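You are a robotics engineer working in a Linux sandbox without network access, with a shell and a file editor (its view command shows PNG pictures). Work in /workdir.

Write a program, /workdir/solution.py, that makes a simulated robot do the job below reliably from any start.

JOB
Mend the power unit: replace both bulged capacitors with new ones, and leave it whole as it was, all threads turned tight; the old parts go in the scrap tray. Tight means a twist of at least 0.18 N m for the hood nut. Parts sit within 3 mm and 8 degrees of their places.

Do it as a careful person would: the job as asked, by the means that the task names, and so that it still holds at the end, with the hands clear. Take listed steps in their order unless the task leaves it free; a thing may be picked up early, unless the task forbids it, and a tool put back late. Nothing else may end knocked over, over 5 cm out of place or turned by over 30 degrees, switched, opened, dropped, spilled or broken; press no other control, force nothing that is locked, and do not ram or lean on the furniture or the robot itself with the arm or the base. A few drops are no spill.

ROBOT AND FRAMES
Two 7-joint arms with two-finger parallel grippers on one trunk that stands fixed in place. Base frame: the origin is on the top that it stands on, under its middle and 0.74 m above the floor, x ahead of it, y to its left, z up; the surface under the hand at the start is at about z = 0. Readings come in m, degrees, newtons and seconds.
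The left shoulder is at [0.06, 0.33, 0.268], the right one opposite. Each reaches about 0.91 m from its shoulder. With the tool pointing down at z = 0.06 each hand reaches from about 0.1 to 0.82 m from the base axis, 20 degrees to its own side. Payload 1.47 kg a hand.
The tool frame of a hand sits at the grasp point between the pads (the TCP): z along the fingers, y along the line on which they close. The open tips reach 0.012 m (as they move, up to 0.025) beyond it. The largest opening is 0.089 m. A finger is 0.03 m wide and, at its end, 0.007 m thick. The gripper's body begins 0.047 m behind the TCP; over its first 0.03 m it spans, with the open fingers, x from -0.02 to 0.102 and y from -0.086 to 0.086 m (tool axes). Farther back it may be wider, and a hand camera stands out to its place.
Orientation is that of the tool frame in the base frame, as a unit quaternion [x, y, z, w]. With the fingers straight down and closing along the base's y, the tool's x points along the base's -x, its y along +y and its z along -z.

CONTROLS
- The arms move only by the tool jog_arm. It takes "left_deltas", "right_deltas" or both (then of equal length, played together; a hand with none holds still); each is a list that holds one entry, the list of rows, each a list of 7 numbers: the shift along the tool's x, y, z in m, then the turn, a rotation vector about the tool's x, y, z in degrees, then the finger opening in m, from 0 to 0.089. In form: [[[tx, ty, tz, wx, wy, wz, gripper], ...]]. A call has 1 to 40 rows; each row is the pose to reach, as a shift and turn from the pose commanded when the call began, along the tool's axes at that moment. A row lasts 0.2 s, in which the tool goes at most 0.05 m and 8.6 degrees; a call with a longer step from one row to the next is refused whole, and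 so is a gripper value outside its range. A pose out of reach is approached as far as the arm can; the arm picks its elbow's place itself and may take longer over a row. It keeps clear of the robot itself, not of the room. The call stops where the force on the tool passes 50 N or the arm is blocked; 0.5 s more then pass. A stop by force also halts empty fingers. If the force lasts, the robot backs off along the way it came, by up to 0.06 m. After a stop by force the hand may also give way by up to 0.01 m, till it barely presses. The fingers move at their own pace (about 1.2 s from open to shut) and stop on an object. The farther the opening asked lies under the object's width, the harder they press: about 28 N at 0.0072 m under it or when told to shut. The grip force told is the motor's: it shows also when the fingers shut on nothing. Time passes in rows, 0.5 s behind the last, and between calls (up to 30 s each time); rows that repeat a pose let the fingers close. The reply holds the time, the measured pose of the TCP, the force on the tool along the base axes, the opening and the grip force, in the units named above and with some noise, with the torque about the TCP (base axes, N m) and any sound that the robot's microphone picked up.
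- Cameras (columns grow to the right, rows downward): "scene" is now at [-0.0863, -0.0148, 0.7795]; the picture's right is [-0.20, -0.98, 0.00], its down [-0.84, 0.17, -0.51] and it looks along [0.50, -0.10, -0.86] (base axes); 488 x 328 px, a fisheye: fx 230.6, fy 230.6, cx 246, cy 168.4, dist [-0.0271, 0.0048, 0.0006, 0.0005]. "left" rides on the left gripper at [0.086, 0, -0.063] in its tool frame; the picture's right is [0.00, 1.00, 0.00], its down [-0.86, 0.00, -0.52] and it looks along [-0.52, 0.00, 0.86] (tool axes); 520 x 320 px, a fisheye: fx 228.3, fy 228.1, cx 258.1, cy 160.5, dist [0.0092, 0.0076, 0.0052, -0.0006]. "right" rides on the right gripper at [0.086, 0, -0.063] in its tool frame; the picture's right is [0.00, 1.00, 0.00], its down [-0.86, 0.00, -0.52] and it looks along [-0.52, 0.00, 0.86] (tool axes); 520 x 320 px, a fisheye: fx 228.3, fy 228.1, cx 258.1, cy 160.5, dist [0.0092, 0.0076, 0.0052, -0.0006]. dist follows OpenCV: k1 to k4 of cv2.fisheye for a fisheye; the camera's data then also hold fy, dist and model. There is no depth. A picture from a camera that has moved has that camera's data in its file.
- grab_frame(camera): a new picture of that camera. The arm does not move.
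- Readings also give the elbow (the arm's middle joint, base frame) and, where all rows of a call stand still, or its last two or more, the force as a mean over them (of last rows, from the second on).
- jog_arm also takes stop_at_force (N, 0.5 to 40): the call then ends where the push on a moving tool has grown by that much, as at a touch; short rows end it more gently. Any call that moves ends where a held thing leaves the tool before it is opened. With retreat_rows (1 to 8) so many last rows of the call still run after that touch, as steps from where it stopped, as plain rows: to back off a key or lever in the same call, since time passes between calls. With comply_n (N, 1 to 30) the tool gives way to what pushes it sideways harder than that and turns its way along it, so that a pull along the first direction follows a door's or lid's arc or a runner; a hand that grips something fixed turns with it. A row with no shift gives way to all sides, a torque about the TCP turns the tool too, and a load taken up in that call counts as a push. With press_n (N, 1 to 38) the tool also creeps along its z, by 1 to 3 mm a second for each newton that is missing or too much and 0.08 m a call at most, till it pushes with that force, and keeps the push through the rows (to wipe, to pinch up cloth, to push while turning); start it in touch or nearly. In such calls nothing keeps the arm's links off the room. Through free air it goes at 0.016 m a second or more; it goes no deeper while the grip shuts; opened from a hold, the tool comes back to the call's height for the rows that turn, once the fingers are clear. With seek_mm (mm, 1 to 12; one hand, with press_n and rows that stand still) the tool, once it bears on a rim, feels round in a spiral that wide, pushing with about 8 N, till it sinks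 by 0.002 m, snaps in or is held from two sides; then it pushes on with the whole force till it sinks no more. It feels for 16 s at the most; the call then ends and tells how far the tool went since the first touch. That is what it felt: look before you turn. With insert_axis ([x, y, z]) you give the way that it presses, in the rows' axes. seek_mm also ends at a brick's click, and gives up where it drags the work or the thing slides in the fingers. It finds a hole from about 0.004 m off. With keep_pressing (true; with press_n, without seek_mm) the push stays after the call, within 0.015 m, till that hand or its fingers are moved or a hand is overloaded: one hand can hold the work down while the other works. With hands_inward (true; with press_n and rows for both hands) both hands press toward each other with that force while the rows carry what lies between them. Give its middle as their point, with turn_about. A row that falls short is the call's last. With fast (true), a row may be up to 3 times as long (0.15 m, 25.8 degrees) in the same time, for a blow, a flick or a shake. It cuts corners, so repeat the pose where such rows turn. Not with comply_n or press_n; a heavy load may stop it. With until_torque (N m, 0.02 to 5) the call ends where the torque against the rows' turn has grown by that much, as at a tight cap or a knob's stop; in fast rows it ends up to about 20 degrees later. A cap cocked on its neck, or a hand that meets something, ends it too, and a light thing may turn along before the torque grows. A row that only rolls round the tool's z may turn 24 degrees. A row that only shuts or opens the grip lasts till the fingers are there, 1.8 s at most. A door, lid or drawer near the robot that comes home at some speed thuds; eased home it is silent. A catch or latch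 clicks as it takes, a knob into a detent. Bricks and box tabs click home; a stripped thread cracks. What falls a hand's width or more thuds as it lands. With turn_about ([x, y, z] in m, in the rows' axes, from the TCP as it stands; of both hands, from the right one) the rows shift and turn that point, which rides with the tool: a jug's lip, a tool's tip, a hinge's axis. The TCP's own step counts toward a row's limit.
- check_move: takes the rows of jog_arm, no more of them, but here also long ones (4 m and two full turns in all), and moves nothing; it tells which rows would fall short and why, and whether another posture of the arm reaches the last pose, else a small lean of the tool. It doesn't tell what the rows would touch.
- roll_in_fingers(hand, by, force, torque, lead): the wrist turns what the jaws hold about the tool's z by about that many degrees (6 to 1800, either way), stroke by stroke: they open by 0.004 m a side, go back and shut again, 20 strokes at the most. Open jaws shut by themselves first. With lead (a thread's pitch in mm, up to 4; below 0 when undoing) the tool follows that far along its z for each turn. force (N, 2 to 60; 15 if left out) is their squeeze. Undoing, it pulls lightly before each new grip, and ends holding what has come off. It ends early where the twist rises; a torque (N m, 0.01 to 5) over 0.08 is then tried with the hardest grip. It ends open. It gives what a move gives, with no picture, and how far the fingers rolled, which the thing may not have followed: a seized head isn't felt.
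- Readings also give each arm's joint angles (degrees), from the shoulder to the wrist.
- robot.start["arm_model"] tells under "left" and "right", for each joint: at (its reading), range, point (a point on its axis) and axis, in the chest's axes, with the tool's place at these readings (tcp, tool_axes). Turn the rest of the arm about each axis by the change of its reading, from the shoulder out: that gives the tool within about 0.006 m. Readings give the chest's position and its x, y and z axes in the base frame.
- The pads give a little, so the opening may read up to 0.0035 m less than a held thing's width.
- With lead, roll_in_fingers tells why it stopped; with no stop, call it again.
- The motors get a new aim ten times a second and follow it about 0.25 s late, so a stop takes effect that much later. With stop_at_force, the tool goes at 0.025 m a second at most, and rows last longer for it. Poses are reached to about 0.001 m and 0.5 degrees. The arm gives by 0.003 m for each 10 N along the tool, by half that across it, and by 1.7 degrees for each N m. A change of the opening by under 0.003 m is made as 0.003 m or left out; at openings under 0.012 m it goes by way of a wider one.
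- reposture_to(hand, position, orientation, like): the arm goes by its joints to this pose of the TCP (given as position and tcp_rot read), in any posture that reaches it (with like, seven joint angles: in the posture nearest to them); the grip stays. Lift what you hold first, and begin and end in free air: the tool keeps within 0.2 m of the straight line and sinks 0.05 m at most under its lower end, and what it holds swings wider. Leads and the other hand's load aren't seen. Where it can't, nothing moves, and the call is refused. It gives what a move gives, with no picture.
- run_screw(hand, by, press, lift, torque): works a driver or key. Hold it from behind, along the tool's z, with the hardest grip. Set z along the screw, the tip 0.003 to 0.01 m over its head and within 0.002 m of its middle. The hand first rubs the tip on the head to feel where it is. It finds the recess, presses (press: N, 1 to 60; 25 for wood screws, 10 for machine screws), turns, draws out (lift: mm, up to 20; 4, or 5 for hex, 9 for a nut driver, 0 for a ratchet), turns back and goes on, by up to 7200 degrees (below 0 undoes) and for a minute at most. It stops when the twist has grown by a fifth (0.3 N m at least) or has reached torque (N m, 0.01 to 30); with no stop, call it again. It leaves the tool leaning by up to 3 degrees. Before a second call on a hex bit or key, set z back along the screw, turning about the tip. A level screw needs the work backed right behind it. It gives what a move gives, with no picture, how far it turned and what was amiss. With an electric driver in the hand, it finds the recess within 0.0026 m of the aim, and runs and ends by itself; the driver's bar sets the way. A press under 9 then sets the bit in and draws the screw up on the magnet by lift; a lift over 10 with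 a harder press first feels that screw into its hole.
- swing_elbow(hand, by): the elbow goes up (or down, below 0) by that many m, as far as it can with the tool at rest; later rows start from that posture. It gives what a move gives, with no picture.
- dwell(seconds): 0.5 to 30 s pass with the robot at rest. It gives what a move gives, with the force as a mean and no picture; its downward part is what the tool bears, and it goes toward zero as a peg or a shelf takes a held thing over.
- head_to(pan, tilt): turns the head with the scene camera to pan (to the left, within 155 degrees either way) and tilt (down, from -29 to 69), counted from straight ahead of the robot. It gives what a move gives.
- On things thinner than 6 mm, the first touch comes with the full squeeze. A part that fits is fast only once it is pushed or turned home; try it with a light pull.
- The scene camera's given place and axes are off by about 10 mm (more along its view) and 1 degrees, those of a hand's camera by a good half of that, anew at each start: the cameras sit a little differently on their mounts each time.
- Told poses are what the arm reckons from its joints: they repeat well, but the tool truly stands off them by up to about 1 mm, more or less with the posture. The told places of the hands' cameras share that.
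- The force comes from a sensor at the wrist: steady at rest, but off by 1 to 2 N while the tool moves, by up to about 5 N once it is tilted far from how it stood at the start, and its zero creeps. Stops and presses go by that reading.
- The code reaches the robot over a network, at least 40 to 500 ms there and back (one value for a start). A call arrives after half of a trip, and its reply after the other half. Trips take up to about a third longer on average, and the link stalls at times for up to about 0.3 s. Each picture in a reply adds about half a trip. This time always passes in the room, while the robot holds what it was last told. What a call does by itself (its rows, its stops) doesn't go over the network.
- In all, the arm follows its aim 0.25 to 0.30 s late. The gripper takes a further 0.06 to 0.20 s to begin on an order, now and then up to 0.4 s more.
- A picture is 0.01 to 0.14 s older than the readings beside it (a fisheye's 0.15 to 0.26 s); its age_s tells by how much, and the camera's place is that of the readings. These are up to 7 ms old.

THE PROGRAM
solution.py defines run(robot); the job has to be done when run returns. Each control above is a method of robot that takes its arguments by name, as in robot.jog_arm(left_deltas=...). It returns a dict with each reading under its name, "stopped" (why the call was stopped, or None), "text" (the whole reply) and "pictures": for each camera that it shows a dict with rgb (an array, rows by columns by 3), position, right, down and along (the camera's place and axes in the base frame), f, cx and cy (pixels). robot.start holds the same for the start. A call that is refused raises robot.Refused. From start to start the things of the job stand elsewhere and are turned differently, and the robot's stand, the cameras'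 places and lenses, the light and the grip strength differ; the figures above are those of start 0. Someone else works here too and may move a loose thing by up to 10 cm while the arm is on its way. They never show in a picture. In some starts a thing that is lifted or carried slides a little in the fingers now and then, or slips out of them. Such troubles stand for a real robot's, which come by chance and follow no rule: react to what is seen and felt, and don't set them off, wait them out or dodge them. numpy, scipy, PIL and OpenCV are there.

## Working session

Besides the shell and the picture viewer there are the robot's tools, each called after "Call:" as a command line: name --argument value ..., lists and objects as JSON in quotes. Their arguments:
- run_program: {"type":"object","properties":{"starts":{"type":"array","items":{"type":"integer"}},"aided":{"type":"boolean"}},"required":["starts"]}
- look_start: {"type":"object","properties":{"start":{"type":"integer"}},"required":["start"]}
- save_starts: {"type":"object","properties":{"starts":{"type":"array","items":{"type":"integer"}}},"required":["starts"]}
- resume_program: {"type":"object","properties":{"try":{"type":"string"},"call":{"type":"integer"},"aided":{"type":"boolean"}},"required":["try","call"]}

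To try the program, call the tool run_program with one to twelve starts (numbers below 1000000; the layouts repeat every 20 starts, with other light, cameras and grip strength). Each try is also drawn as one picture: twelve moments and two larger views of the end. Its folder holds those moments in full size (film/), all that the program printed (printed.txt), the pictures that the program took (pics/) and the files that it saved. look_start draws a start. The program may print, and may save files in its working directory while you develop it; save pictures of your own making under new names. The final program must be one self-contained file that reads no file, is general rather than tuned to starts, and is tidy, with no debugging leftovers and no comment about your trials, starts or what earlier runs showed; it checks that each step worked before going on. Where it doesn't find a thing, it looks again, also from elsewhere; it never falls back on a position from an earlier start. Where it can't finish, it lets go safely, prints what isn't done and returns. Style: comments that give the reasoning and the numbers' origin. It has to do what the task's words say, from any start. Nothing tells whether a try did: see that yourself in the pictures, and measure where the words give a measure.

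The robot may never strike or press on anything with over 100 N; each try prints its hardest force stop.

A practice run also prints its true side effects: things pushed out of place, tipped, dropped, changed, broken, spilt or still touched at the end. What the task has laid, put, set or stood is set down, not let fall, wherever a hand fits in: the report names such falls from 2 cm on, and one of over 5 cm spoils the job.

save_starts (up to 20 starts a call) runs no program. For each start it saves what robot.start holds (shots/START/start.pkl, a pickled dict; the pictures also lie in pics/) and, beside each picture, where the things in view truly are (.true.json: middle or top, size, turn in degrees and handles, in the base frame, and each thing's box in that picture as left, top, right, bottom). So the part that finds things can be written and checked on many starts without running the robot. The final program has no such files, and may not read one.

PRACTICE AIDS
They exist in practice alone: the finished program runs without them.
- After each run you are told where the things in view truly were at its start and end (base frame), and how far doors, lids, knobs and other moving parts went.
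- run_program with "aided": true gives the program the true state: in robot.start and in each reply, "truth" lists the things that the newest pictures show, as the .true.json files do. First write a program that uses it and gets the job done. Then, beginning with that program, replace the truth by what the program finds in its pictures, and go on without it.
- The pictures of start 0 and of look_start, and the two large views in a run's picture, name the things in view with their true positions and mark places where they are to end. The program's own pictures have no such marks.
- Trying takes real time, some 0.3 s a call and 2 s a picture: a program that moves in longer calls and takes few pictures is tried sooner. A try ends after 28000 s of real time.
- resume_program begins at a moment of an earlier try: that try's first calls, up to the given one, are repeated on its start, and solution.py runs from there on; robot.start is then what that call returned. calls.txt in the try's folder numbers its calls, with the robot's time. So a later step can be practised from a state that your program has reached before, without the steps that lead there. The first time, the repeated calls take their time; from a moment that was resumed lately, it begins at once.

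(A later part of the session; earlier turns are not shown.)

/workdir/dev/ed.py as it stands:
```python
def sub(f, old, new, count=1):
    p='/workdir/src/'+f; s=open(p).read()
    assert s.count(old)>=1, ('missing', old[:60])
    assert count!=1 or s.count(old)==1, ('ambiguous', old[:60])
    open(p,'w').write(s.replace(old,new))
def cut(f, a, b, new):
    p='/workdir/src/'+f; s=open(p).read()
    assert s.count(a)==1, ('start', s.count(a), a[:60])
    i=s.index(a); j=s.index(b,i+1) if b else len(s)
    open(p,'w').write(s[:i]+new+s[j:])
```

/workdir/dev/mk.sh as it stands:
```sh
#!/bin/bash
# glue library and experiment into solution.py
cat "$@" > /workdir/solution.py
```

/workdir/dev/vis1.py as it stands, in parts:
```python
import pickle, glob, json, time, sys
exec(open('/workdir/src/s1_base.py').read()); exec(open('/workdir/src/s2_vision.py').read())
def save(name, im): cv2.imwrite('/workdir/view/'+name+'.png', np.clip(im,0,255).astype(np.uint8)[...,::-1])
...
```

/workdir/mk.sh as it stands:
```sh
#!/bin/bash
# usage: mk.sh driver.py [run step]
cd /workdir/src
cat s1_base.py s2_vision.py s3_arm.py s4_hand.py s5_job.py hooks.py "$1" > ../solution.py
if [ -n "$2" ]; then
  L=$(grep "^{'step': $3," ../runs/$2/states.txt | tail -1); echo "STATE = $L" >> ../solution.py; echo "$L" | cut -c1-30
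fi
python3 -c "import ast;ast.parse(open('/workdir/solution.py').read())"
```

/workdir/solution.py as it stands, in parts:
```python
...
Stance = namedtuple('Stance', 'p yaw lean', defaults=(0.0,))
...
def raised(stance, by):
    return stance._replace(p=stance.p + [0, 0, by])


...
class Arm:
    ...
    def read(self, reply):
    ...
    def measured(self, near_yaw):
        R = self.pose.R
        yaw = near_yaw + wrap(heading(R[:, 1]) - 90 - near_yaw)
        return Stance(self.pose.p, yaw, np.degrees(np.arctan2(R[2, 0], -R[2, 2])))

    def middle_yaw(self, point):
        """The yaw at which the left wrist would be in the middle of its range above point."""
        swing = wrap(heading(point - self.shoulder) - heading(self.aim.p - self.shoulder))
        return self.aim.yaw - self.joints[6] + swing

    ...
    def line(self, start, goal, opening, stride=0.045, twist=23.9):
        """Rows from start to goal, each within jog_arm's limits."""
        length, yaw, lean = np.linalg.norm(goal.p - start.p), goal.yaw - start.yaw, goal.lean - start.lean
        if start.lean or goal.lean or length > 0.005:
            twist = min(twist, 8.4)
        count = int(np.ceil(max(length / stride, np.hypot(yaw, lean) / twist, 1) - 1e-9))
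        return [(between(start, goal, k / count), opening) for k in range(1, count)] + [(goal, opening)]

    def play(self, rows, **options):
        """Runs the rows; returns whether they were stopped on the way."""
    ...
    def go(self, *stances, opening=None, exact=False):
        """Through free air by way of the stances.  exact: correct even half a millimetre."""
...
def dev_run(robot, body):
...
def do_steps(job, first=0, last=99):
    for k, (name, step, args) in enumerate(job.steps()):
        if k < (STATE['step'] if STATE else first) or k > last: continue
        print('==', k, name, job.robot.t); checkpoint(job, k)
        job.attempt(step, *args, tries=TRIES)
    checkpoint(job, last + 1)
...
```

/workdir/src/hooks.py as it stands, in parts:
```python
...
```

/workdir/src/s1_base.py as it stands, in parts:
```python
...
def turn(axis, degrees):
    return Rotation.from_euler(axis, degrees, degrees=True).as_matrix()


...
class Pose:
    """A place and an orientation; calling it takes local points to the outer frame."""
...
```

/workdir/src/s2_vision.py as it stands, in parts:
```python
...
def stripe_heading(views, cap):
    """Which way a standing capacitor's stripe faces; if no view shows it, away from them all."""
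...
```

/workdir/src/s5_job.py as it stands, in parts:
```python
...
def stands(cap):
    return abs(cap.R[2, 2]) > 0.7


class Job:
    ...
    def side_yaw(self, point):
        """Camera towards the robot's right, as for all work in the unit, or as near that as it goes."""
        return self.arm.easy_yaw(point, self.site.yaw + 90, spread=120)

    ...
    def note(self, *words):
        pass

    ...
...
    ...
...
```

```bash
        stance = stance_for(self.held, spot.p + [0, 0, part.height], yaw)
        self.travel(raised(stance, 0.014), over=max(TRAVEL_Z, clear + 0.01))
        self.note('laid', part.name, self.lower(stance, MAT_Z + 0.004))
        self.loose[part.name] = self.release(part.opening)

    def mate(self, shape, seat, entry, home):
        """Brings the load down on pins or studs, trying round the aim if it does not enter.

        seat: where its origin ends, in the unit's frame; entry: how far above that it first
        meets them; home(stance) makes the last of the way and tells whether it got there."""
        arm = self.arm

        def stance(nudge):
            if shape is NUT:
                return stance_for(self.held, self.unit(seat.p + nudge), self.side_yaw(self.unit(seat.p)))
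            return stance_for(self.held, self.unit(seat.p + nudge), arm.easy_yaw(self.unit(seat.p), (self.unit @ seat).yaw - yaw_in_hand(self.held)))

        for nudge in NUDGES:
            arm.go(raised(stance(nudge), entry + 0.006))
            view = self.look()
            self.recheck(shape, view)
            if shape is not HOOD:                                       # the hood hides the unit
                self.check_unit(view)
            arm.go(raised(stance(nudge), entry + 0.003), exact=True)
            if home(stance(nudge)):
                return
            arm.go(raised(arm.aim, 0.008))
        raise Trouble(f'the {self.load} does not go in')

    def sink(self, stance):
        """The way home for a part with holes: it must get all the way down before it touches."""
        if not self.arm.feel(raised(stance, 0.008), 4, stride=0.003):
            self.lower(stance)
        self.note('sunk', (self.arm.pose.p - stance.p) * 1000, self.arm.force)
        return self.arm.pose.p[2] - stance.p[2] < 0.004

    def put_back(self, part):
        """Sets a part on the studs again, the same way round as it was."""
        if part.shape is not NUT and self.over_unit(self.loose[part.name].p):
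            if self.is_back(part):
                return
            self.take_off(part)
        self.sight_unit()
        pose, view = self.locate(part, self.loose[part.name])
        if not self.seated(part, pose):
            self.loose[part.name] = pose
            self.pick(part, pose, view)
            self.haven = pose.p, self.arm.aim.yaw
            # A loose nut comes to rest on the start of the thread.
            seat = part.seat @ Pose([0, 0, THREAD * (part.shape is NUT)])
            entry = STUD_Z + part.height - seat.p[2]
            yaw = self.side_yaw(self.unit(seat.p)) if part.shape is NUT else self.arm.easy_yaw(self.unit.p, self.unit.yaw - yaw_in_hand(self.held))
            above = raised(stance_for(self.held, self.unit(seat.p), yaw), entry + 0.014)
            self.travel(above, over=max(above.p[2], TRAVEL_Z + 0.005))
            self.mate(part.shape, seat, entry, self.sink)
            self.loose[part.name] = self.release(part.opening, 0.04)
        if not self.is_back(part):
            raise Trouble(f'the {part.name} is not in its place')

    def is_back(self, part):
        """Looks where the part is; if on its seat, it no longer counts as loose."""
        pose, _ = self.locate(part, self.loose[part.name])
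        self.note('back', part.name, (self.unit.local(pose.p) - part.seat.p) * 1000, wrap(pose.yaw - self.unit.yaw, 180))
        self.loose[part.name] = pose
        if not self.seated(part, pose):
            return False
        del self.loose[part.name]
        if part is HOOD_PART:
            self.hood_seat = self.unit.inverse() @ level(pose.p, HOOD_Z, self.unit.yaw + wrap(pose.yaw - self.unit.yaw, 180))
        return True

    def straddle(self, nut):
        """Brings the open fingers down round the nut on its stud; returns the grasp point."""
        arm = self.arm
        above = self.unit(nut.seat.p) + [0, 0, 0.045]
        self.travel(Stance(above, self.side_yaw(above)), nut.opening)
        self.check_unit(self.look())
        stance = Stance(self.unit(nut.seat.p) + [0, 0, nut.above], arm.aim.yaw)
        arm.go(raised(stance, 0.024), exact=True)
        if arm.feel(stance, 7):
            raise Trouble('the fingers met something on the way down')
        return stance.p

    def wind_up(self, point, way):
        """Rows that open, roll back and shut on the nut, and the stance where the stroke ends.

        way is 1 to undo and -1 to do up; the stroke follows the thread's lead."""
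        arm = self.arm
        start = Stance(point, arm.middle_yaw(point) - way * STROKE / 2)
        end = Stance(point + [0, 0, way * STROKE / 360 * PITCH], start.yaw + way * STROKE)
        arm.holding = None
        return [(arm.aim, 0.034)] + arm.line(arm.aim, start, 0.034) + [(start, 0)], end

    def unscrew(self, nut):
        """Turns the nut off stroke by stroke, till a light pull finds it free; ends holding it."""
        arm = self.arm
        point = self.straddle(nut)
        for stroke in range(14):
            risen = stroke * STROKE / 360 * PITCH
            rows, end = self.wind_up(point + [0, 0, min(risen, THREAD - 0.0005)], 1)
            if arm.play(rows + arm.line(rows[-1][0], end, 0)) or abs(arm.width - nut.width) > 0.004:
                raise Trouble('the nut is not in the fingers')
            if risen > THREAD - PITCH:
                arm.holding, self.load, self.haven = nut.width, nut.name, None
                self.held = Pose([0, 0, nut.above], np.diag([-1.0, 1.0, -1.0]))
                if not arm.feel(raised(end, 0.006), 5, stride=0.0015):
                    return
        raise Trouble('the nut does not come free')

    def tighten(self, nut):
        arm = self.arm
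        point = self.straddle(nut) + [0, 0, 0.001]
        for stroke in range(14):
            rows, end = self.wind_up(point, -1)
            arm.play(rows)
            if abs(arm.width - nut.width) > 0.004:
                raise Trouble('the nut is not in the fingers')
            stopped = arm.play(arm.line(arm.aim, end, 0), until_torque=0.1)
            self.note('stroke', stroke, arm.aim.yaw - end.yaw, arm.force, arm.torque)
            if stopped:
                break
        self.finish_nut(point, end)
        arm.fingers(nut.opening)
        arm.go(raised(arm.aim, 0.04))

    def finish_nut(self, point, end):
        arm = self.arm
        for _ in range(4):
            if arm.aim.yaw - 40 < end.yaw:
                rows, end = self.wind_up(point, -1)
                arm.play(rows)
            if abs(arm.torque[2]) > TIGHT - 0.04:
                break
            arm.play(arm.line(arm.aim, arm.aim._replace(yaw=arm.aim.yaw - 40), 0, twist=2), until_torque=TIGHT - abs(arm.torque[2]))
            self.note('tight', arm.aim.yaw - end.yaw, arm.force, arm.torque)

    # ------------------------------------------------------------------------ loose capacitors

    def cap_in(self, views, point, reach):
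        """The capacitor that best explains the views near the point, with its top the right way."""
        floors = [floor for floor in self.floors(point, 0.02) if floor <= BOARD_Z]
        states = [(floor + CAP_R, LYING_TURNS) for floor in floors if floor] + [(HOLDER_Z + CAP_H / 2, STANDING_TURNS)]
        match = best_of(fit(views, CAP, search(view, CAP, at_height(point, z), reach, turns)[0].pose, rise=0.006, tilt=8)
                        for z, turns in states for view in views)
        cap = match.pose
        if stands(cap):
            return match
        # One end may lie up on something.
        across = np.cross(cap.R[:, 2], [0, 0, 1])
        tipped = [Rotation.from_rotvec(across * angle, degrees=True).as_matrix() @ cap.R for angle in (-14, 14)]
        match = best_of([match] + [fit(views, CAP, search(view, CAP, at_height(cap.p, MAT_Z + CAP_R + 0.005), 0.008, [R])[0].pose,
                                       rise=0.006, tilt=8) for R in tipped for view in views])
        cap = match.pose
        self.note('free', match.quality, cap.p * 1000, cap.R[:, 2])
        if abs(cap.R[2, 2]) < np.sin(np.radians(10)):
            # A smaller slope cannot be told from above, and nothing here is thin enough to cause it.
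            floor = min(floors + [HOLDER_Z], key=lambda floor: abs(floor + CAP_R - cap.p[2]))
            cap = fit(views, CAP, Pose(at_height(cap.p, floor + CAP_R), lying(heading(cap.R[:, 2]), -heading(cap.R[2])))).pose
        ends = [pins_show(views, cap, end) for end in (-1, 1)]
        self.note('pins', ends)
        if ends[1] > ends[0]:
            cap = fit(views, CAP, cap @ Pose(R=turn('x', 180))).pose
        return match._replace(pose=cap)

    def cap_guesses(self, view, place):
        """What might be loose capacitors in a view, the likeliest first."""
        rough = [lying(towards, roll) for towards in range(0, 180, 15) for roll in (0, 60, -60, 180)]
        states = [(MAT_Z + CAP_R, rough), (HOLDER_Z + CAP_H / 2, STANDING_TURNS[::3])]
        states += [(BOARD_Z + CAP_R, rough)] * int(self.fell_in_unit())
        guesses = [fit([view], CAP, match.pose, rise=0.003, tilt=5) for z, turns in states
                   for match in [match for match in scan(view, CAP, at_height(place, z), 0.15, turns)
                                 if self.could_be_loose(view, match.pose)][:6]]
        found = []
        for match in sorted(guesses, key=lambda match: -match.evidence):
            if match.quality > 0.45 and all(apart(match.pose.p, other.pose.p) > 0.022 for other in found):
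                found.append(match)
        return found

    def fell_in_unit(self):
        return 'capacitor' in self.loose and self.over_unit(self.loose['capacitor'].p, 0.05)

    def could_be_loose(self, view, cap):
        """Leaves out the unit's own parts, the tray's contents, the leaflet and the dark fingers."""
        sight = view.tool.local(cap.p) - self.mount.p
        in_tray = np.all(np.abs(self.tray.local(cap.p)[:2]) < [0.046, 0.063])
        own = any(apart(cap.p, self.unit([0, y, 0])) < 0.018 for y in self.filled) if self.fell_in_unit() else self.over_unit(cap.p)
        return not own and not in_tray and -sight[0] < 0.72 * sight[2] and self.site.local(cap.p)[0] < 0.13

    def is_bulged(self, cap):
        """Looks at the top of a loose capacitor, from beyond that end."""
        point = at_height(cap.p + 0.045 * cap.R[:, 2], TRAVEL_Z)
        self.travel(Stance(self.within_reach(point), self.arm.easy_yaw(point, heading(cap.R[:, 2]) + 180)))
        return stained([self.look()], cap) > 0.2

    def find_loose(self, bulged):
        """A loose capacitor, old or new, and the blocks round it; one that stands goes first."""
        self.locate_tray()
        view, tried = self.locate_holder(), []
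        near = at_height(self.loose.get('capacitor', self.holder).p, HOLDER_Z)
        for count, place in enumerate(self.places_round(near)):
            if count or apart(place, self.holder.p) > 0.02:
                view = self.look_at(place, z=0.16)
            guesses = self.cap_guesses(view, place)
            self.note('guesses', [(round(g.quality, 2), round(g.evidence), np.round(g.pose.p * 1000)) for g in guesses])
            for guess in sorted(guesses, key=lambda guess: apart(guess.pose.p, near) if bulged else not self.in_holder(guess.pose, 0.008))[:3]:
                if any(apart(point, guess.pose.p) < 0.01 for point in tried):
                    continue
                tried.append(guess.pose.p)
                # Two close views at right angles give the whole pose.
                views = [self.look_at(guess.pose.p, self.side_yaw(guess.pose.p) + more, 0.125) for more in (90, 0)]
                match = self.cap_in(views, guess.pose.p, 0.02)
                self.note('cap', match.quality, match.pose.p * 1000, match.pose.R[:, 2], match.pose.yaw)
                if match.quality > (0.45 if bulged else 0.6) and (not bulged or self.is_bulged(match.pose)):
                    cap = match.pose
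                    if stands(cap):
                        cap = Pose(cap.p, turn('z', stripe_heading(views, cap) - cap.yaw) @ cap.R)
                    self.loose['capacitor'] = cap
                    others = [other.pose for other in self.cap_guesses(views[1], cap.p)
                              if apart(other.pose.p, cap.p) > 0.02 and other.quality > 0.7]
                    return cap, self.blocks() + [cap_block(other) for other in others]
        raise Trouble('no such capacitor is to be found')

    def in_holder(self, cap, within=0.004):
        return stands(cap) and any(apart(cap.p, self.holder([0, y, 0])) < within for y in HOLES)

    def take_standing(self, cap):
        """Grips a standing capacitor from above, with the camera on its stripe if the wrist can."""
        arm, views = self.arm, []
        for _ in range(4):
            self.travel(Stance(cap.p + [0, 0, CAP_ABOVE + 0.04], arm.easy_yaw(cap.p, cap.yaw + 180)), 0.037)
            views.append(self.look())
            guess = search(views[-1], CAP, cap.p, 0.005, [cap.R @ R for R in STANDING_TURNS])[0].pose
            guess = Pose(guess.p, turn('z', stripe_heading(views, guess) - guess.yaw) @ guess.R)
            if self.in_holder(guess, 0.006):                            # then it rests on its flat underside
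                match = fit(views, CAP, level(guess.p, self.holder.p[2] + CAP_H / 2, guess.yaw))
            else:
                match = fit(views, CAP, guess, rise=0.003, tilt=4)
            self.note('standing', match.quality, match.pose.p * 1000, match.pose.yaw, guess.yaw)
            if fit(views[-1:], CAP, match.pose).quality < 0.4:
                raise Trouble('the capacitor is no longer where it was seen')
            turned, cap = wrap(match.pose.yaw - cap.yaw), match.pose
            if abs(turned) < 15:
                break
        stance = Stance(cap([0, 0, CAP_ABOVE]), arm.easy_yaw(cap.p, cap.yaw + 180))
        arm.go(raised(stance, 0.03), exact=True)
        self.grip('capacitor', cap, stance, 2 * CAP_R)
        return cap

    def take_lying(self, cap, blocks, leaning):
        """Grips a lying capacitor across its body if the fingers have room; returns whether they had.

        leaning: the hand leans 20 degrees towards its top, so that at 70 it would stand upright."""
        arm = self.arm
        towards, pitch = heading(cap.R[:, 2]), np.degrees(np.arcsin(cap.R[2, 2]))
        yaw = arm.easy_yaw(cap.p, towards + 180, 360 if leaning else 180)
        grasps = side_grasps(cap, yaw, pitch - 20, (0.006, 0.011, 0.003)) if leaning else side_grasps(cap, yaw, 0.0, (0, 0.008, -0.008))
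        room, stance, opening = roomiest(grasps, blocks)
        self.note('room', leaning, room, wrap(yaw - towards, 180), opening)
        above = Stance(at_height(cap.p, TRAVEL_Z), yaw)
        if abs(wrap(yaw - towards, 180)) > 1 or room < 0.002 or not arm.reaches(above, raised(stance, 0.05), stance):
            return False
        self.travel(above, opening)
        arm.go(raised(stance, 0.05))
        match = fit([self.look()], CAP, cap, tilt=1)
        self.note('pregrasp', match.quality, (match.pose.p - cap.p) * 1000)
        if match.quality < 0.35 or apart(match.pose.p, cap.p) > 0.003:
            raise Trouble('the capacitor is no longer where it was seen')
        arm.go(raised(stance, 0.03), exact=True)
        self.grip('capacitor', cap, stance, 2 * CAP_R)
        arm.go(raised(stance, 0.05), above)
        return True

    def drag_clear(self, cap, blocks):
        """Slides a hemmed-in capacitor to where the fingers fit, their tips riding on its back."""
        arm = self.arm
        yaw = arm.easy_yaw(cap.p, heading(cap.R[:, 2]), 180)
        outline = cap_block(cap)
        body = at_height(outline.top.p, cap.p[2]) + chop(rectangle(outline.half_x, outline.half_y, 0), 0.004)[:, 0] @ outline.top.R.T
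        moves = []
        for length in (0.015, 0.03, 0.045, 0.06):
            for angle in range(0, 360, 30):
                shift = outline.top.R @ turn('z', angle) @ [length, 0, 0]
                way = min(clearance(body + shift * share, blocks) for share in (0.2, 0.4, 0.6, 0.8, 1))
                room = roomiest(side_grasps(Pose(cap.p + shift, cap.R), yaw, 0, [0]), blocks)[0]
                spare = clearance(body + shift, blocks)
                moves.append((min(way - clearance(body, blocks), 0) * 3 + room + min(spare, 0.018) / 5 - length / 100, shift))
        shift = max(moves, key=lambda move: move[0])[1]
        self.note('drag', shift * 1000)
        stance = Stance(cap.p + [0, 0, 0.011 + REACH_OF_TIPS], yaw)
        self.travel(raised(stance, 0.012), 0.012, exact=True)
        if arm.feel(raised(stance, -0.004), 3, stride=0.002):
            arm.play(arm.line(arm.aim, arm.aim._replace(p=arm.aim.p + shift), 0.012, 0.003), press_n=5)
            arm.aim = arm.aim._replace(p=arm.pose.p)
        arm.go(raised(arm.aim, 0.04))
        self.loose['capacitor'] = Pose(cap.p + shift, cap.R)

    # ------------------------------------------------------------------------ old capacitors

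    def socket(self, y):
        """A seated capacitor's pose in the unit's frame; every stripe faces the same end."""
        return level([0, y], BOARD_Z + CAP_H / 2, -90)

    def tell_bulged(self):
        self.sight_unit()
        views = [self.look_at(self.unit([0, y, BOARD_Z + CAP_H]), self.unit.yaw + 180, 0.15) for y in (0.044, -0.044)]
        stains = {y: stained(views, self.unit @ self.socket(y)) for y in SOCKETS}
        self.note('stains', stains)
        ranked = sorted(SOCKETS, key=stains.get, reverse=True)
        if stains[ranked[1]] < 2 * stains[ranked[2]] + 0.05:
            raise Trouble('it is not clear which capacitors are bulged')
        self.bulged = sorted(ranked[:2])
        self.scrapped = self.tray_share(self.locate_tray())

    def tray_floor(self, x=0.0, y=0.0):
        return self.tray @ Pose([x, y, TRAY_FLOOR_Z - TRAY_Z])

    def tray_share(self, view):
        share = covered(view, self.tray_floor(), 0.04, 0.056)
        self.note('tray share', share)
        return share

    def tray_gained(self):
        """Whether one more capacitor lies in the tray; each hides a tenth of its floor or more."""
        share = self.tray_share(self.locate_tray())
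        if share < self.scrapped + 0.04:
            return False
        self.scrapped = share
        self.loose.pop('capacitor', None)
        return True

    def pull(self, y):
        """Draws the old capacitor straight out of its socket, which takes about 9 N."""
        arm = self.arm
        self.travel(Stance(self.unit([0, y, 0.108]), self.unit.yaw + 90), 0.035)
        view = self.look()
        self.check_unit(view)
        cap = self.unit @ self.socket(y)
        self.note('old', fit([view], CAP, cap).quality, stained([view], cap))
        if stained([view], cap) < 0.2:
            if 'capacitor' in self.loose:                               # it came out before it slipped
                self.filled.discard(y)
            raise Moved('the bulged capacitor is not where it was')
        stance = Stance(cap.p + [0, 0, CAP_ABOVE], cap.yaw + 180)
        arm.go(raised(stance, 0.03), exact=True)
        self.grip('capacitor', cap, stance, 2 * CAP_R)
        if arm.feel(raised(stance, 0.02), 25, stride=0.003):
            raise Trouble('the capacitor does not come out')
        self.filled.discard(y)

    def retrieve(self):
        """Picks up an old capacitor that has fallen."""
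        for _ in range(4):
            cap, blocks = self.find_loose(bulged=True)
            if stands(cap):
                return self.take_standing(cap)
            if self.take_lying(cap, blocks, leaning=False):
                return cap
            self.drag_clear(cap, blocks)
        raise Trouble('the fallen capacitor cannot be gripped')

    def scrap(self):
        """Sets the held capacitor down on the barer half of the tray's floor."""
        arm = self.arm
        self.travel(Stance(at_height(self.tray.p, 0.155), self.side_yaw(self.tray.p)), over=0.155)
        view = self.locate_tray()
        spot = min((self.tray_floor(y=y) for y in (0.029, -0.029)), key=lambda spot: covered(view, spot, 0.035, 0.02))
        upright = stands(arm.pose @ self.held)
        yaw = arm.easy_yaw(spot.p, spot.yaw + 90 * upright, 180)
        point = spot.p + [0, 0, PIN_H + CAP_H / 2 if upright else CAP_R]
        if upright:
            # It cannot stand on its pins and tips over to its left, so it is given room there.
            point -= 0.02 * (tool_pose(Stance(point, yaw)) @ self.held).R[:, 1]
        stance = stance_for(self.held, point, yaw, 0.0)
        self.travel(raised(stance, 0.02))
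        self.note('scrap', self.lower(stance))
        self.loose['capacitor'] = self.release(0.036)

    def remove_cap(self, index):
        y = self.bulged[index]
        if y in self.filled:
            self.pull(y)
        elif self.tray_gained():
            return
        else:
            self.retrieve()
        self.scrap()
        if not self.tray_gained():
            raise Trouble('the old capacitor is not in the tray')

    # ------------------------------------------------------------------------ new capacitors

    def stand_in_holder(self, blocks):
        """Stands the held capacitor in a free hole of the holder; returns its pose there."""
        arm = self.arm
        self.locate_holder()
        view = self.look()
        match = fit([view], HELD_CAP, view.tool @ self.held, rise=0.003, tilt=5)
        self.note('lifted', match.quality, view.tool.local(match.pose.p) * 1000, (view.tool.R.T @ match.pose.R)[:, 2], 'was', self.held.p * 1000, self.held.R[:, 2])
        upright = stance_for(self.held, np.zeros(3), 0).lean < 30
        holes = sorted((self.holder([0, y, CAP_H / 2]) for y in HOLES), key=lambda hole: -apart(hole, self.unit.p))
        # Leaning far, the hand has to point away from the robot's body and ahead of the trunk.
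        yaws = [self.unit.yaw - 90 - yaw_in_hand(self.held)] if upright else [150, 135, 120, 105]
        for hole in holes:
            for yaw in yaws:
                stance = stance_for(self.held, hole, arm.easy_yaw(hole, yaw))
                route = [Stance(at_height(stance.p, TRAVEL_Z), stance.yaw), raised(stance, 0.07), raised(stance, 0.014)]
                if clearance(tool_pose(stance)(gripper_points(0.036)), blocks) > 0.001 and arm.reaches(*route, stance):
                    arm.go(*route, exact=True)
                    self.note('stood', yaw, self.lower(stance), arm.force)
                    cap = self.release(0.036, 0.07)
                    self.loose['capacitor'] = cap = level(hole, hole[2], cap.yaw)
                    arm.go(route[0])
                    return cap
        raise Trouble('no hole of the holder is within reach')

    def lay_aside(self, spot):
        """Lays the held capacitor down where it can be taken with a leaning hand."""
        arm = self.arm
        towards = heading((tool_pose(Stance(np.zeros(3), 0.0)) @ self.held).R[:, 2])
        stance = stance_for(self.held, spot.p + [0, 0, CAP_R], arm.easy_yaw(spot.p, self.site.yaw - 90 - towards), 0.0)
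        self.travel(raised(stance, 0.014))
        self.note('aside', self.lower(stance, MAT_Z + 0.004))
        self.loose['capacitor'] = self.release(0.036)

    def standing_spare(self):
        """Finds a spare and, if it lies, stands it in the holder."""
        for _ in range(6):
            cap, blocks = self.find_loose(bulged=False)
            if stands(cap):
                return cap, blocks
            if self.take_lying(cap, blocks, leaning=True):
                return self.stand_in_holder(blocks), blocks
            if self.take_lying(cap, blocks, leaning=False):
                self.lay_aside(self.free_spot(self.site @ level([-0.135, -0.08], MAT_Z, 0), 0.035, 0.04))
            else:
                self.drag_clear(cap, blocks)
        raise Trouble('no spare capacitor could be stood up')

    def take_spare(self):
        """Ends with a new capacitor held from above, its stripe towards the camera."""
        cap, blocks = self.standing_spare()
        for _ in range(3):
            cap = self.take_standing(cap)
            if self.in_holder(cap) and abs(wrap(yaw_in_hand(self.held) - 180)) < 10:
                self.haven = cap.p, self.arm.aim.yaw
                return
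            cap = self.stand_in_holder(blocks)
        raise Trouble('the spare capacitor cannot be gripped square')

    def push_home(self, stance):
        """The pins slide from 10 N on; giving way sideways keeps the push straight."""
        arm = self.arm
        arm.feel(raised(stance, 0.003), 3, stride=0.0015)
        self.note('touch', (arm.pose.p - stance.p) * 1000, arm.force)
        arm.press(18, 1.8, comply_n=1)
        self.note('pushed', (arm.pose.p - stance.p) * 1000, arm.force)
        return arm.pose.p[2] - stance.p[2] < 0.002

    def install_cap(self, index):
        y = self.bulged[index]
        seat = self.socket(y)
        self.sight_unit()
        self.take_spare()
        self.recheck(HELD_CAP, self.look())
        self.travel(raised(stance_for(self.held, self.unit(seat.p), self.unit.yaw + 90), 0.06), over=0.155)
        self.mate(HELD_CAP, seat, PIN_H, self.push_home)
        self.release(0.035, 0.04)
        self.filled.add(y)
        self.loose.pop('capacitor', None)
        view = self.look()
        match = fit([view], CAP, self.unit @ seat)
        free = fit([view], CAP, self.unit @ seat, rise=0.004, tilt=3)
        self.note('new', match.quality, (self.unit.local(match.pose.p) - seat.p) * 1000, match.pose.yaw - self.unit.yaw,
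                  free.quality, (self.unit.local(free.pose.p) - seat.p) * 1000, free.pose.R[:2, 2] * 57.3)

    # ------------------------------------------------------------------------ all of it

    def park_right_arm(self):
        """Out to its own side, turning with the shoulder so that the wrist stays as it is."""
        arm = Arm(self.robot, 'right')
        up = Stance(np.array([0.3, arm.aim.p[1], 0.36]), arm.aim.yaw)
        arm.go(arm.aim._replace(p=at_height(arm.aim.p, 0.36)), up, Stance(np.array([0.2, -0.6, 0.36]), arm.aim.yaw - 90))

    def withdraw(self):
        """High over the front of the unit."""
        self.travel(Stance(self.site([-0.02, -0.05, 0.22]), self.site.yaw + 90))

    def attempt(self, step, *arguments, tries=5):
        """Runs a step, which must be able to start from whatever an earlier try left behind."""
        moved = False
        for left in reversed(range(tries)):
            try:
                if self.site and abs(self.arm.joints[2]) > 30:          # straight moves let the elbow wander
                    self.withdraw()
                    self.arm.straighten()
                if moved:
                    self.sight_unit()
                return step(*arguments)
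            except Trouble as trouble:
                print(f'{step.__name__.replace("_", " ")}: {trouble}')
                moved = isinstance(trouble, Moved)
                self.let_go()
                if not left:
                    raise

    def steps(self):
        """(what, how, with what), in the leaflet's order."""
        return [('clear the right arm away', self.park_right_arm), ('find the unit', self.find_unit),
                *[(f'take the {part.name} off', self.take_off, part) for part in (*NUTS, HOOD_PART, BAR_PART)],
                ('tell the bulged capacitors', self.tell_bulged),
                *[(f'scrap bulged capacitor {k + 1}', self.remove_cap, k) for k in range(2)],
                *[(f'fit new capacitor {k + 1}', self.install_cap, k) for k in range(2)],
                *[(f'put the {part.name} back', self.put_back, part) for part in (BAR_PART, HOOD_PART, *NUTS)],
                *[(f'tighten the {nut.name}', self.tighten, nut) for nut in NUTS],
                ('withdraw the hand', self.withdraw)]
E
cat > /tmp/e.py <<'E'
import sys; sys.path.insert(0,'/workdir/dev')
from ed import *
cut('hooks.py','def do_steps(',None,'''START = int(__import__('os').getcwd().split('start')[-1]) if 'start' in __import__('os').getcwd() else -1
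def do_steps(job, which=range(99)):
    for k, (name, step, *args) in enumerate(job.steps()):
        if k not in which or STATE and k < STATE['step']: continue
        print('==', k, name, job.robot.t); checkpoint(job, k)
        job.attempt(step, *args, tries=TRIES)
    checkpoint(job, 99)
''')
sub('hooks.py',"STATE, TRIES, CAP_T = None, 2, 1500","STATE, TRIES, CAP_T = None, 3, 1400")
E
python3 /tmp/e.py
sed -i 's/j.hood_on=hood_on;/j.site=v.unit; j.loose={} if hood_on else {"hood":Pose()};/' dev/vis1.py
cat > dev/t1.py <<'E'
exec(open('/workdir/dev/vis1.py').read())
V=runviews('016_start41')
cap=Pose([0.3192,-0.212,0.044])
for ns in ((139,),(141,),(143,),(145,),(139,141),(139,141,143)):
    print(ns,stripe_heading([V[n] for n in ns],cap))
tray=level([0.397,-0.2413],0.0315,-4.7)@Pose([0,0,-0.02])
for n in (102,113,127,135,175): print(n,covered(V[n],tray,0.04,0.056),[covered(V[n],tray@Pose([0,y,0]),0.035,0.02) for y in (0.029,-0.029)])
for n in (104,119):
    v=V[n]; print([round(stained([v],v.unit@level([0,y],0.046,-90)),2) for y in SOCKETS])
t=time.time(); m=triangulate([V[340],V[342]],NUT,level([0.3458,0.3417],0.029,0)); print(m.quality,m.pose.p*1000,time.time()-t)
m=refine(V[340],NUT,level([0.3448,0.3445],0.021,0),rise=0.0014); print(m.quality,m.pose.p*1000)
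m=triangulate([V[340],V[342]],NUT,m.pose); print(m.quality,m.pose.p*1000, fit([V[342]],NUT,m.pose).quality)
E
python3 dev/t1.py
```

```text
(139,) -177.00000000000003
(141,) 99.0
(143,) -90.00000000000001
(145,) -90.00000000000001
(139, 141) 153.0
(139, 141, 143) 72.0
102 0.0 [np.float64(0.0), np.float64(0.0)]
113 0.0 [np.float64(0.0), np.float64(0.0)]
127 0.10267857142857142 [np.float64(0.26142857142857145), np.float64(0.0)]
135 0.19107142857142856 [np.float64(0.25857142857142856), np.float64(0.21714285714285714)]
175 0.19107142857142856 [np.float64(0.26285714285714284), np.float64(0.21857142857142858)]
[0.0, np.float64(0.62), np.float64(0.0), np.float64(0.65)]
[np.float64(0.0), np.float64(0.61), np.float64(0.0), np.float64(0.69)]
0.9740690830380829 [345.44 343.84  21.01] 0.10036277770996094
0.9837172312976188 [345.67 343.76  21.26]
0.9736942408276779 [345.42 343.87  20.94] 0.9664306560926429
```

```bash
cd /workdir; cat > /tmp/e.py <<'E'
import sys; sys.path.insert(0,'/workdir/dev')
from ed import *
sub('s5_job.py','''                    if stands(cap):
                        cap = Pose(cap.p, turn('z', stripe_heading(views, cap) - cap.yaw) @ cap.R)
''','''                    if stands(cap):                                     # its stripe does not show from above
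                        cap = turned_to(cap, self.side_yaw(cap.p) + 180)
''')
sub('s5_job.py',"guess = Pose(guess.p, turn('z', stripe_heading(views, guess) - guess.yaw) @ guess.R)","guess = turned_to(guess, stripe_heading(views, guess))")
open('/workdir/src/s1_base.py','a').write('''
def turned_to(pose, yaw):
    """Turned about its own z, which is taken to be near upright."""
    return pose @ Pose(R=turn('z', yaw - pose.yaw))

''')
E
python3 /tmp/e.py
cat > src/d_x.py <<'E'
def over_tighten(self, point, end):
    _fin(self, point, end)
    arm = self.arm
    if self.robot.__dict__.setdefault('nth', 0) == 0:
        self.robot.nth = 1; return
    for k in range(14):
        if arm.aim.yaw - 10 < end.yaw:
            rows, end = self.wind_up(point, -1); arm.play(rows)
        arm.play(arm.line(arm.aim, arm.aim._replace(yaw=arm.aim.yaw - 3), 0, twist=1.5) + [(arm.aim._replace(yaw=arm.aim.yaw - 3), 0)])
        self.note('more', k, arm.torque)
def roll_tighten(self, nut):
    arm = self.arm
    point = self.straddle(nut) + [0, 0, 0.001]
    for stroke in range(6):
        rows, end = self.wind_up(point, -1)
        arm.play(rows + arm.line(rows[-1][0], end, 0)); self.note('stroke', arm.torque)
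    arm.go(Stance(point + [0, 0, 0.001], arm.middle_yaw(point)), opening=0.034)
    for _ in range(3):
        r = self.robot.roll_in_fingers(hand='left', by=900, torque=0.3, lead=1); arm.read(r); print('* ROLL', r['text'][:1500].replace('\n', ' | '))
        if r['stopped']: break
    arm.aim = arm.measured(arm.aim.yaw)._replace(lean=0.0); arm.opening = 0.04
    arm.go(raised(arm.aim, 0.04))
_fin = Job.finish_nut
def body(job):
    if START in (61, 62, 63):
        if START == 62: Job.finish_nut = over_tighten
        if START == 63: Job.tighten = roll_tighten
        do_steps(job, [0, 1, 2, 3, 13, 14, 15, 16, 17])
    else: do_steps(job)
def run(robot): dev_run(robot, body)
E
./mk.sh d_x.py; python3 -m pyflakes solution.py 2>&1 | head
```

```text
python3.13: No module named pyflakes
```

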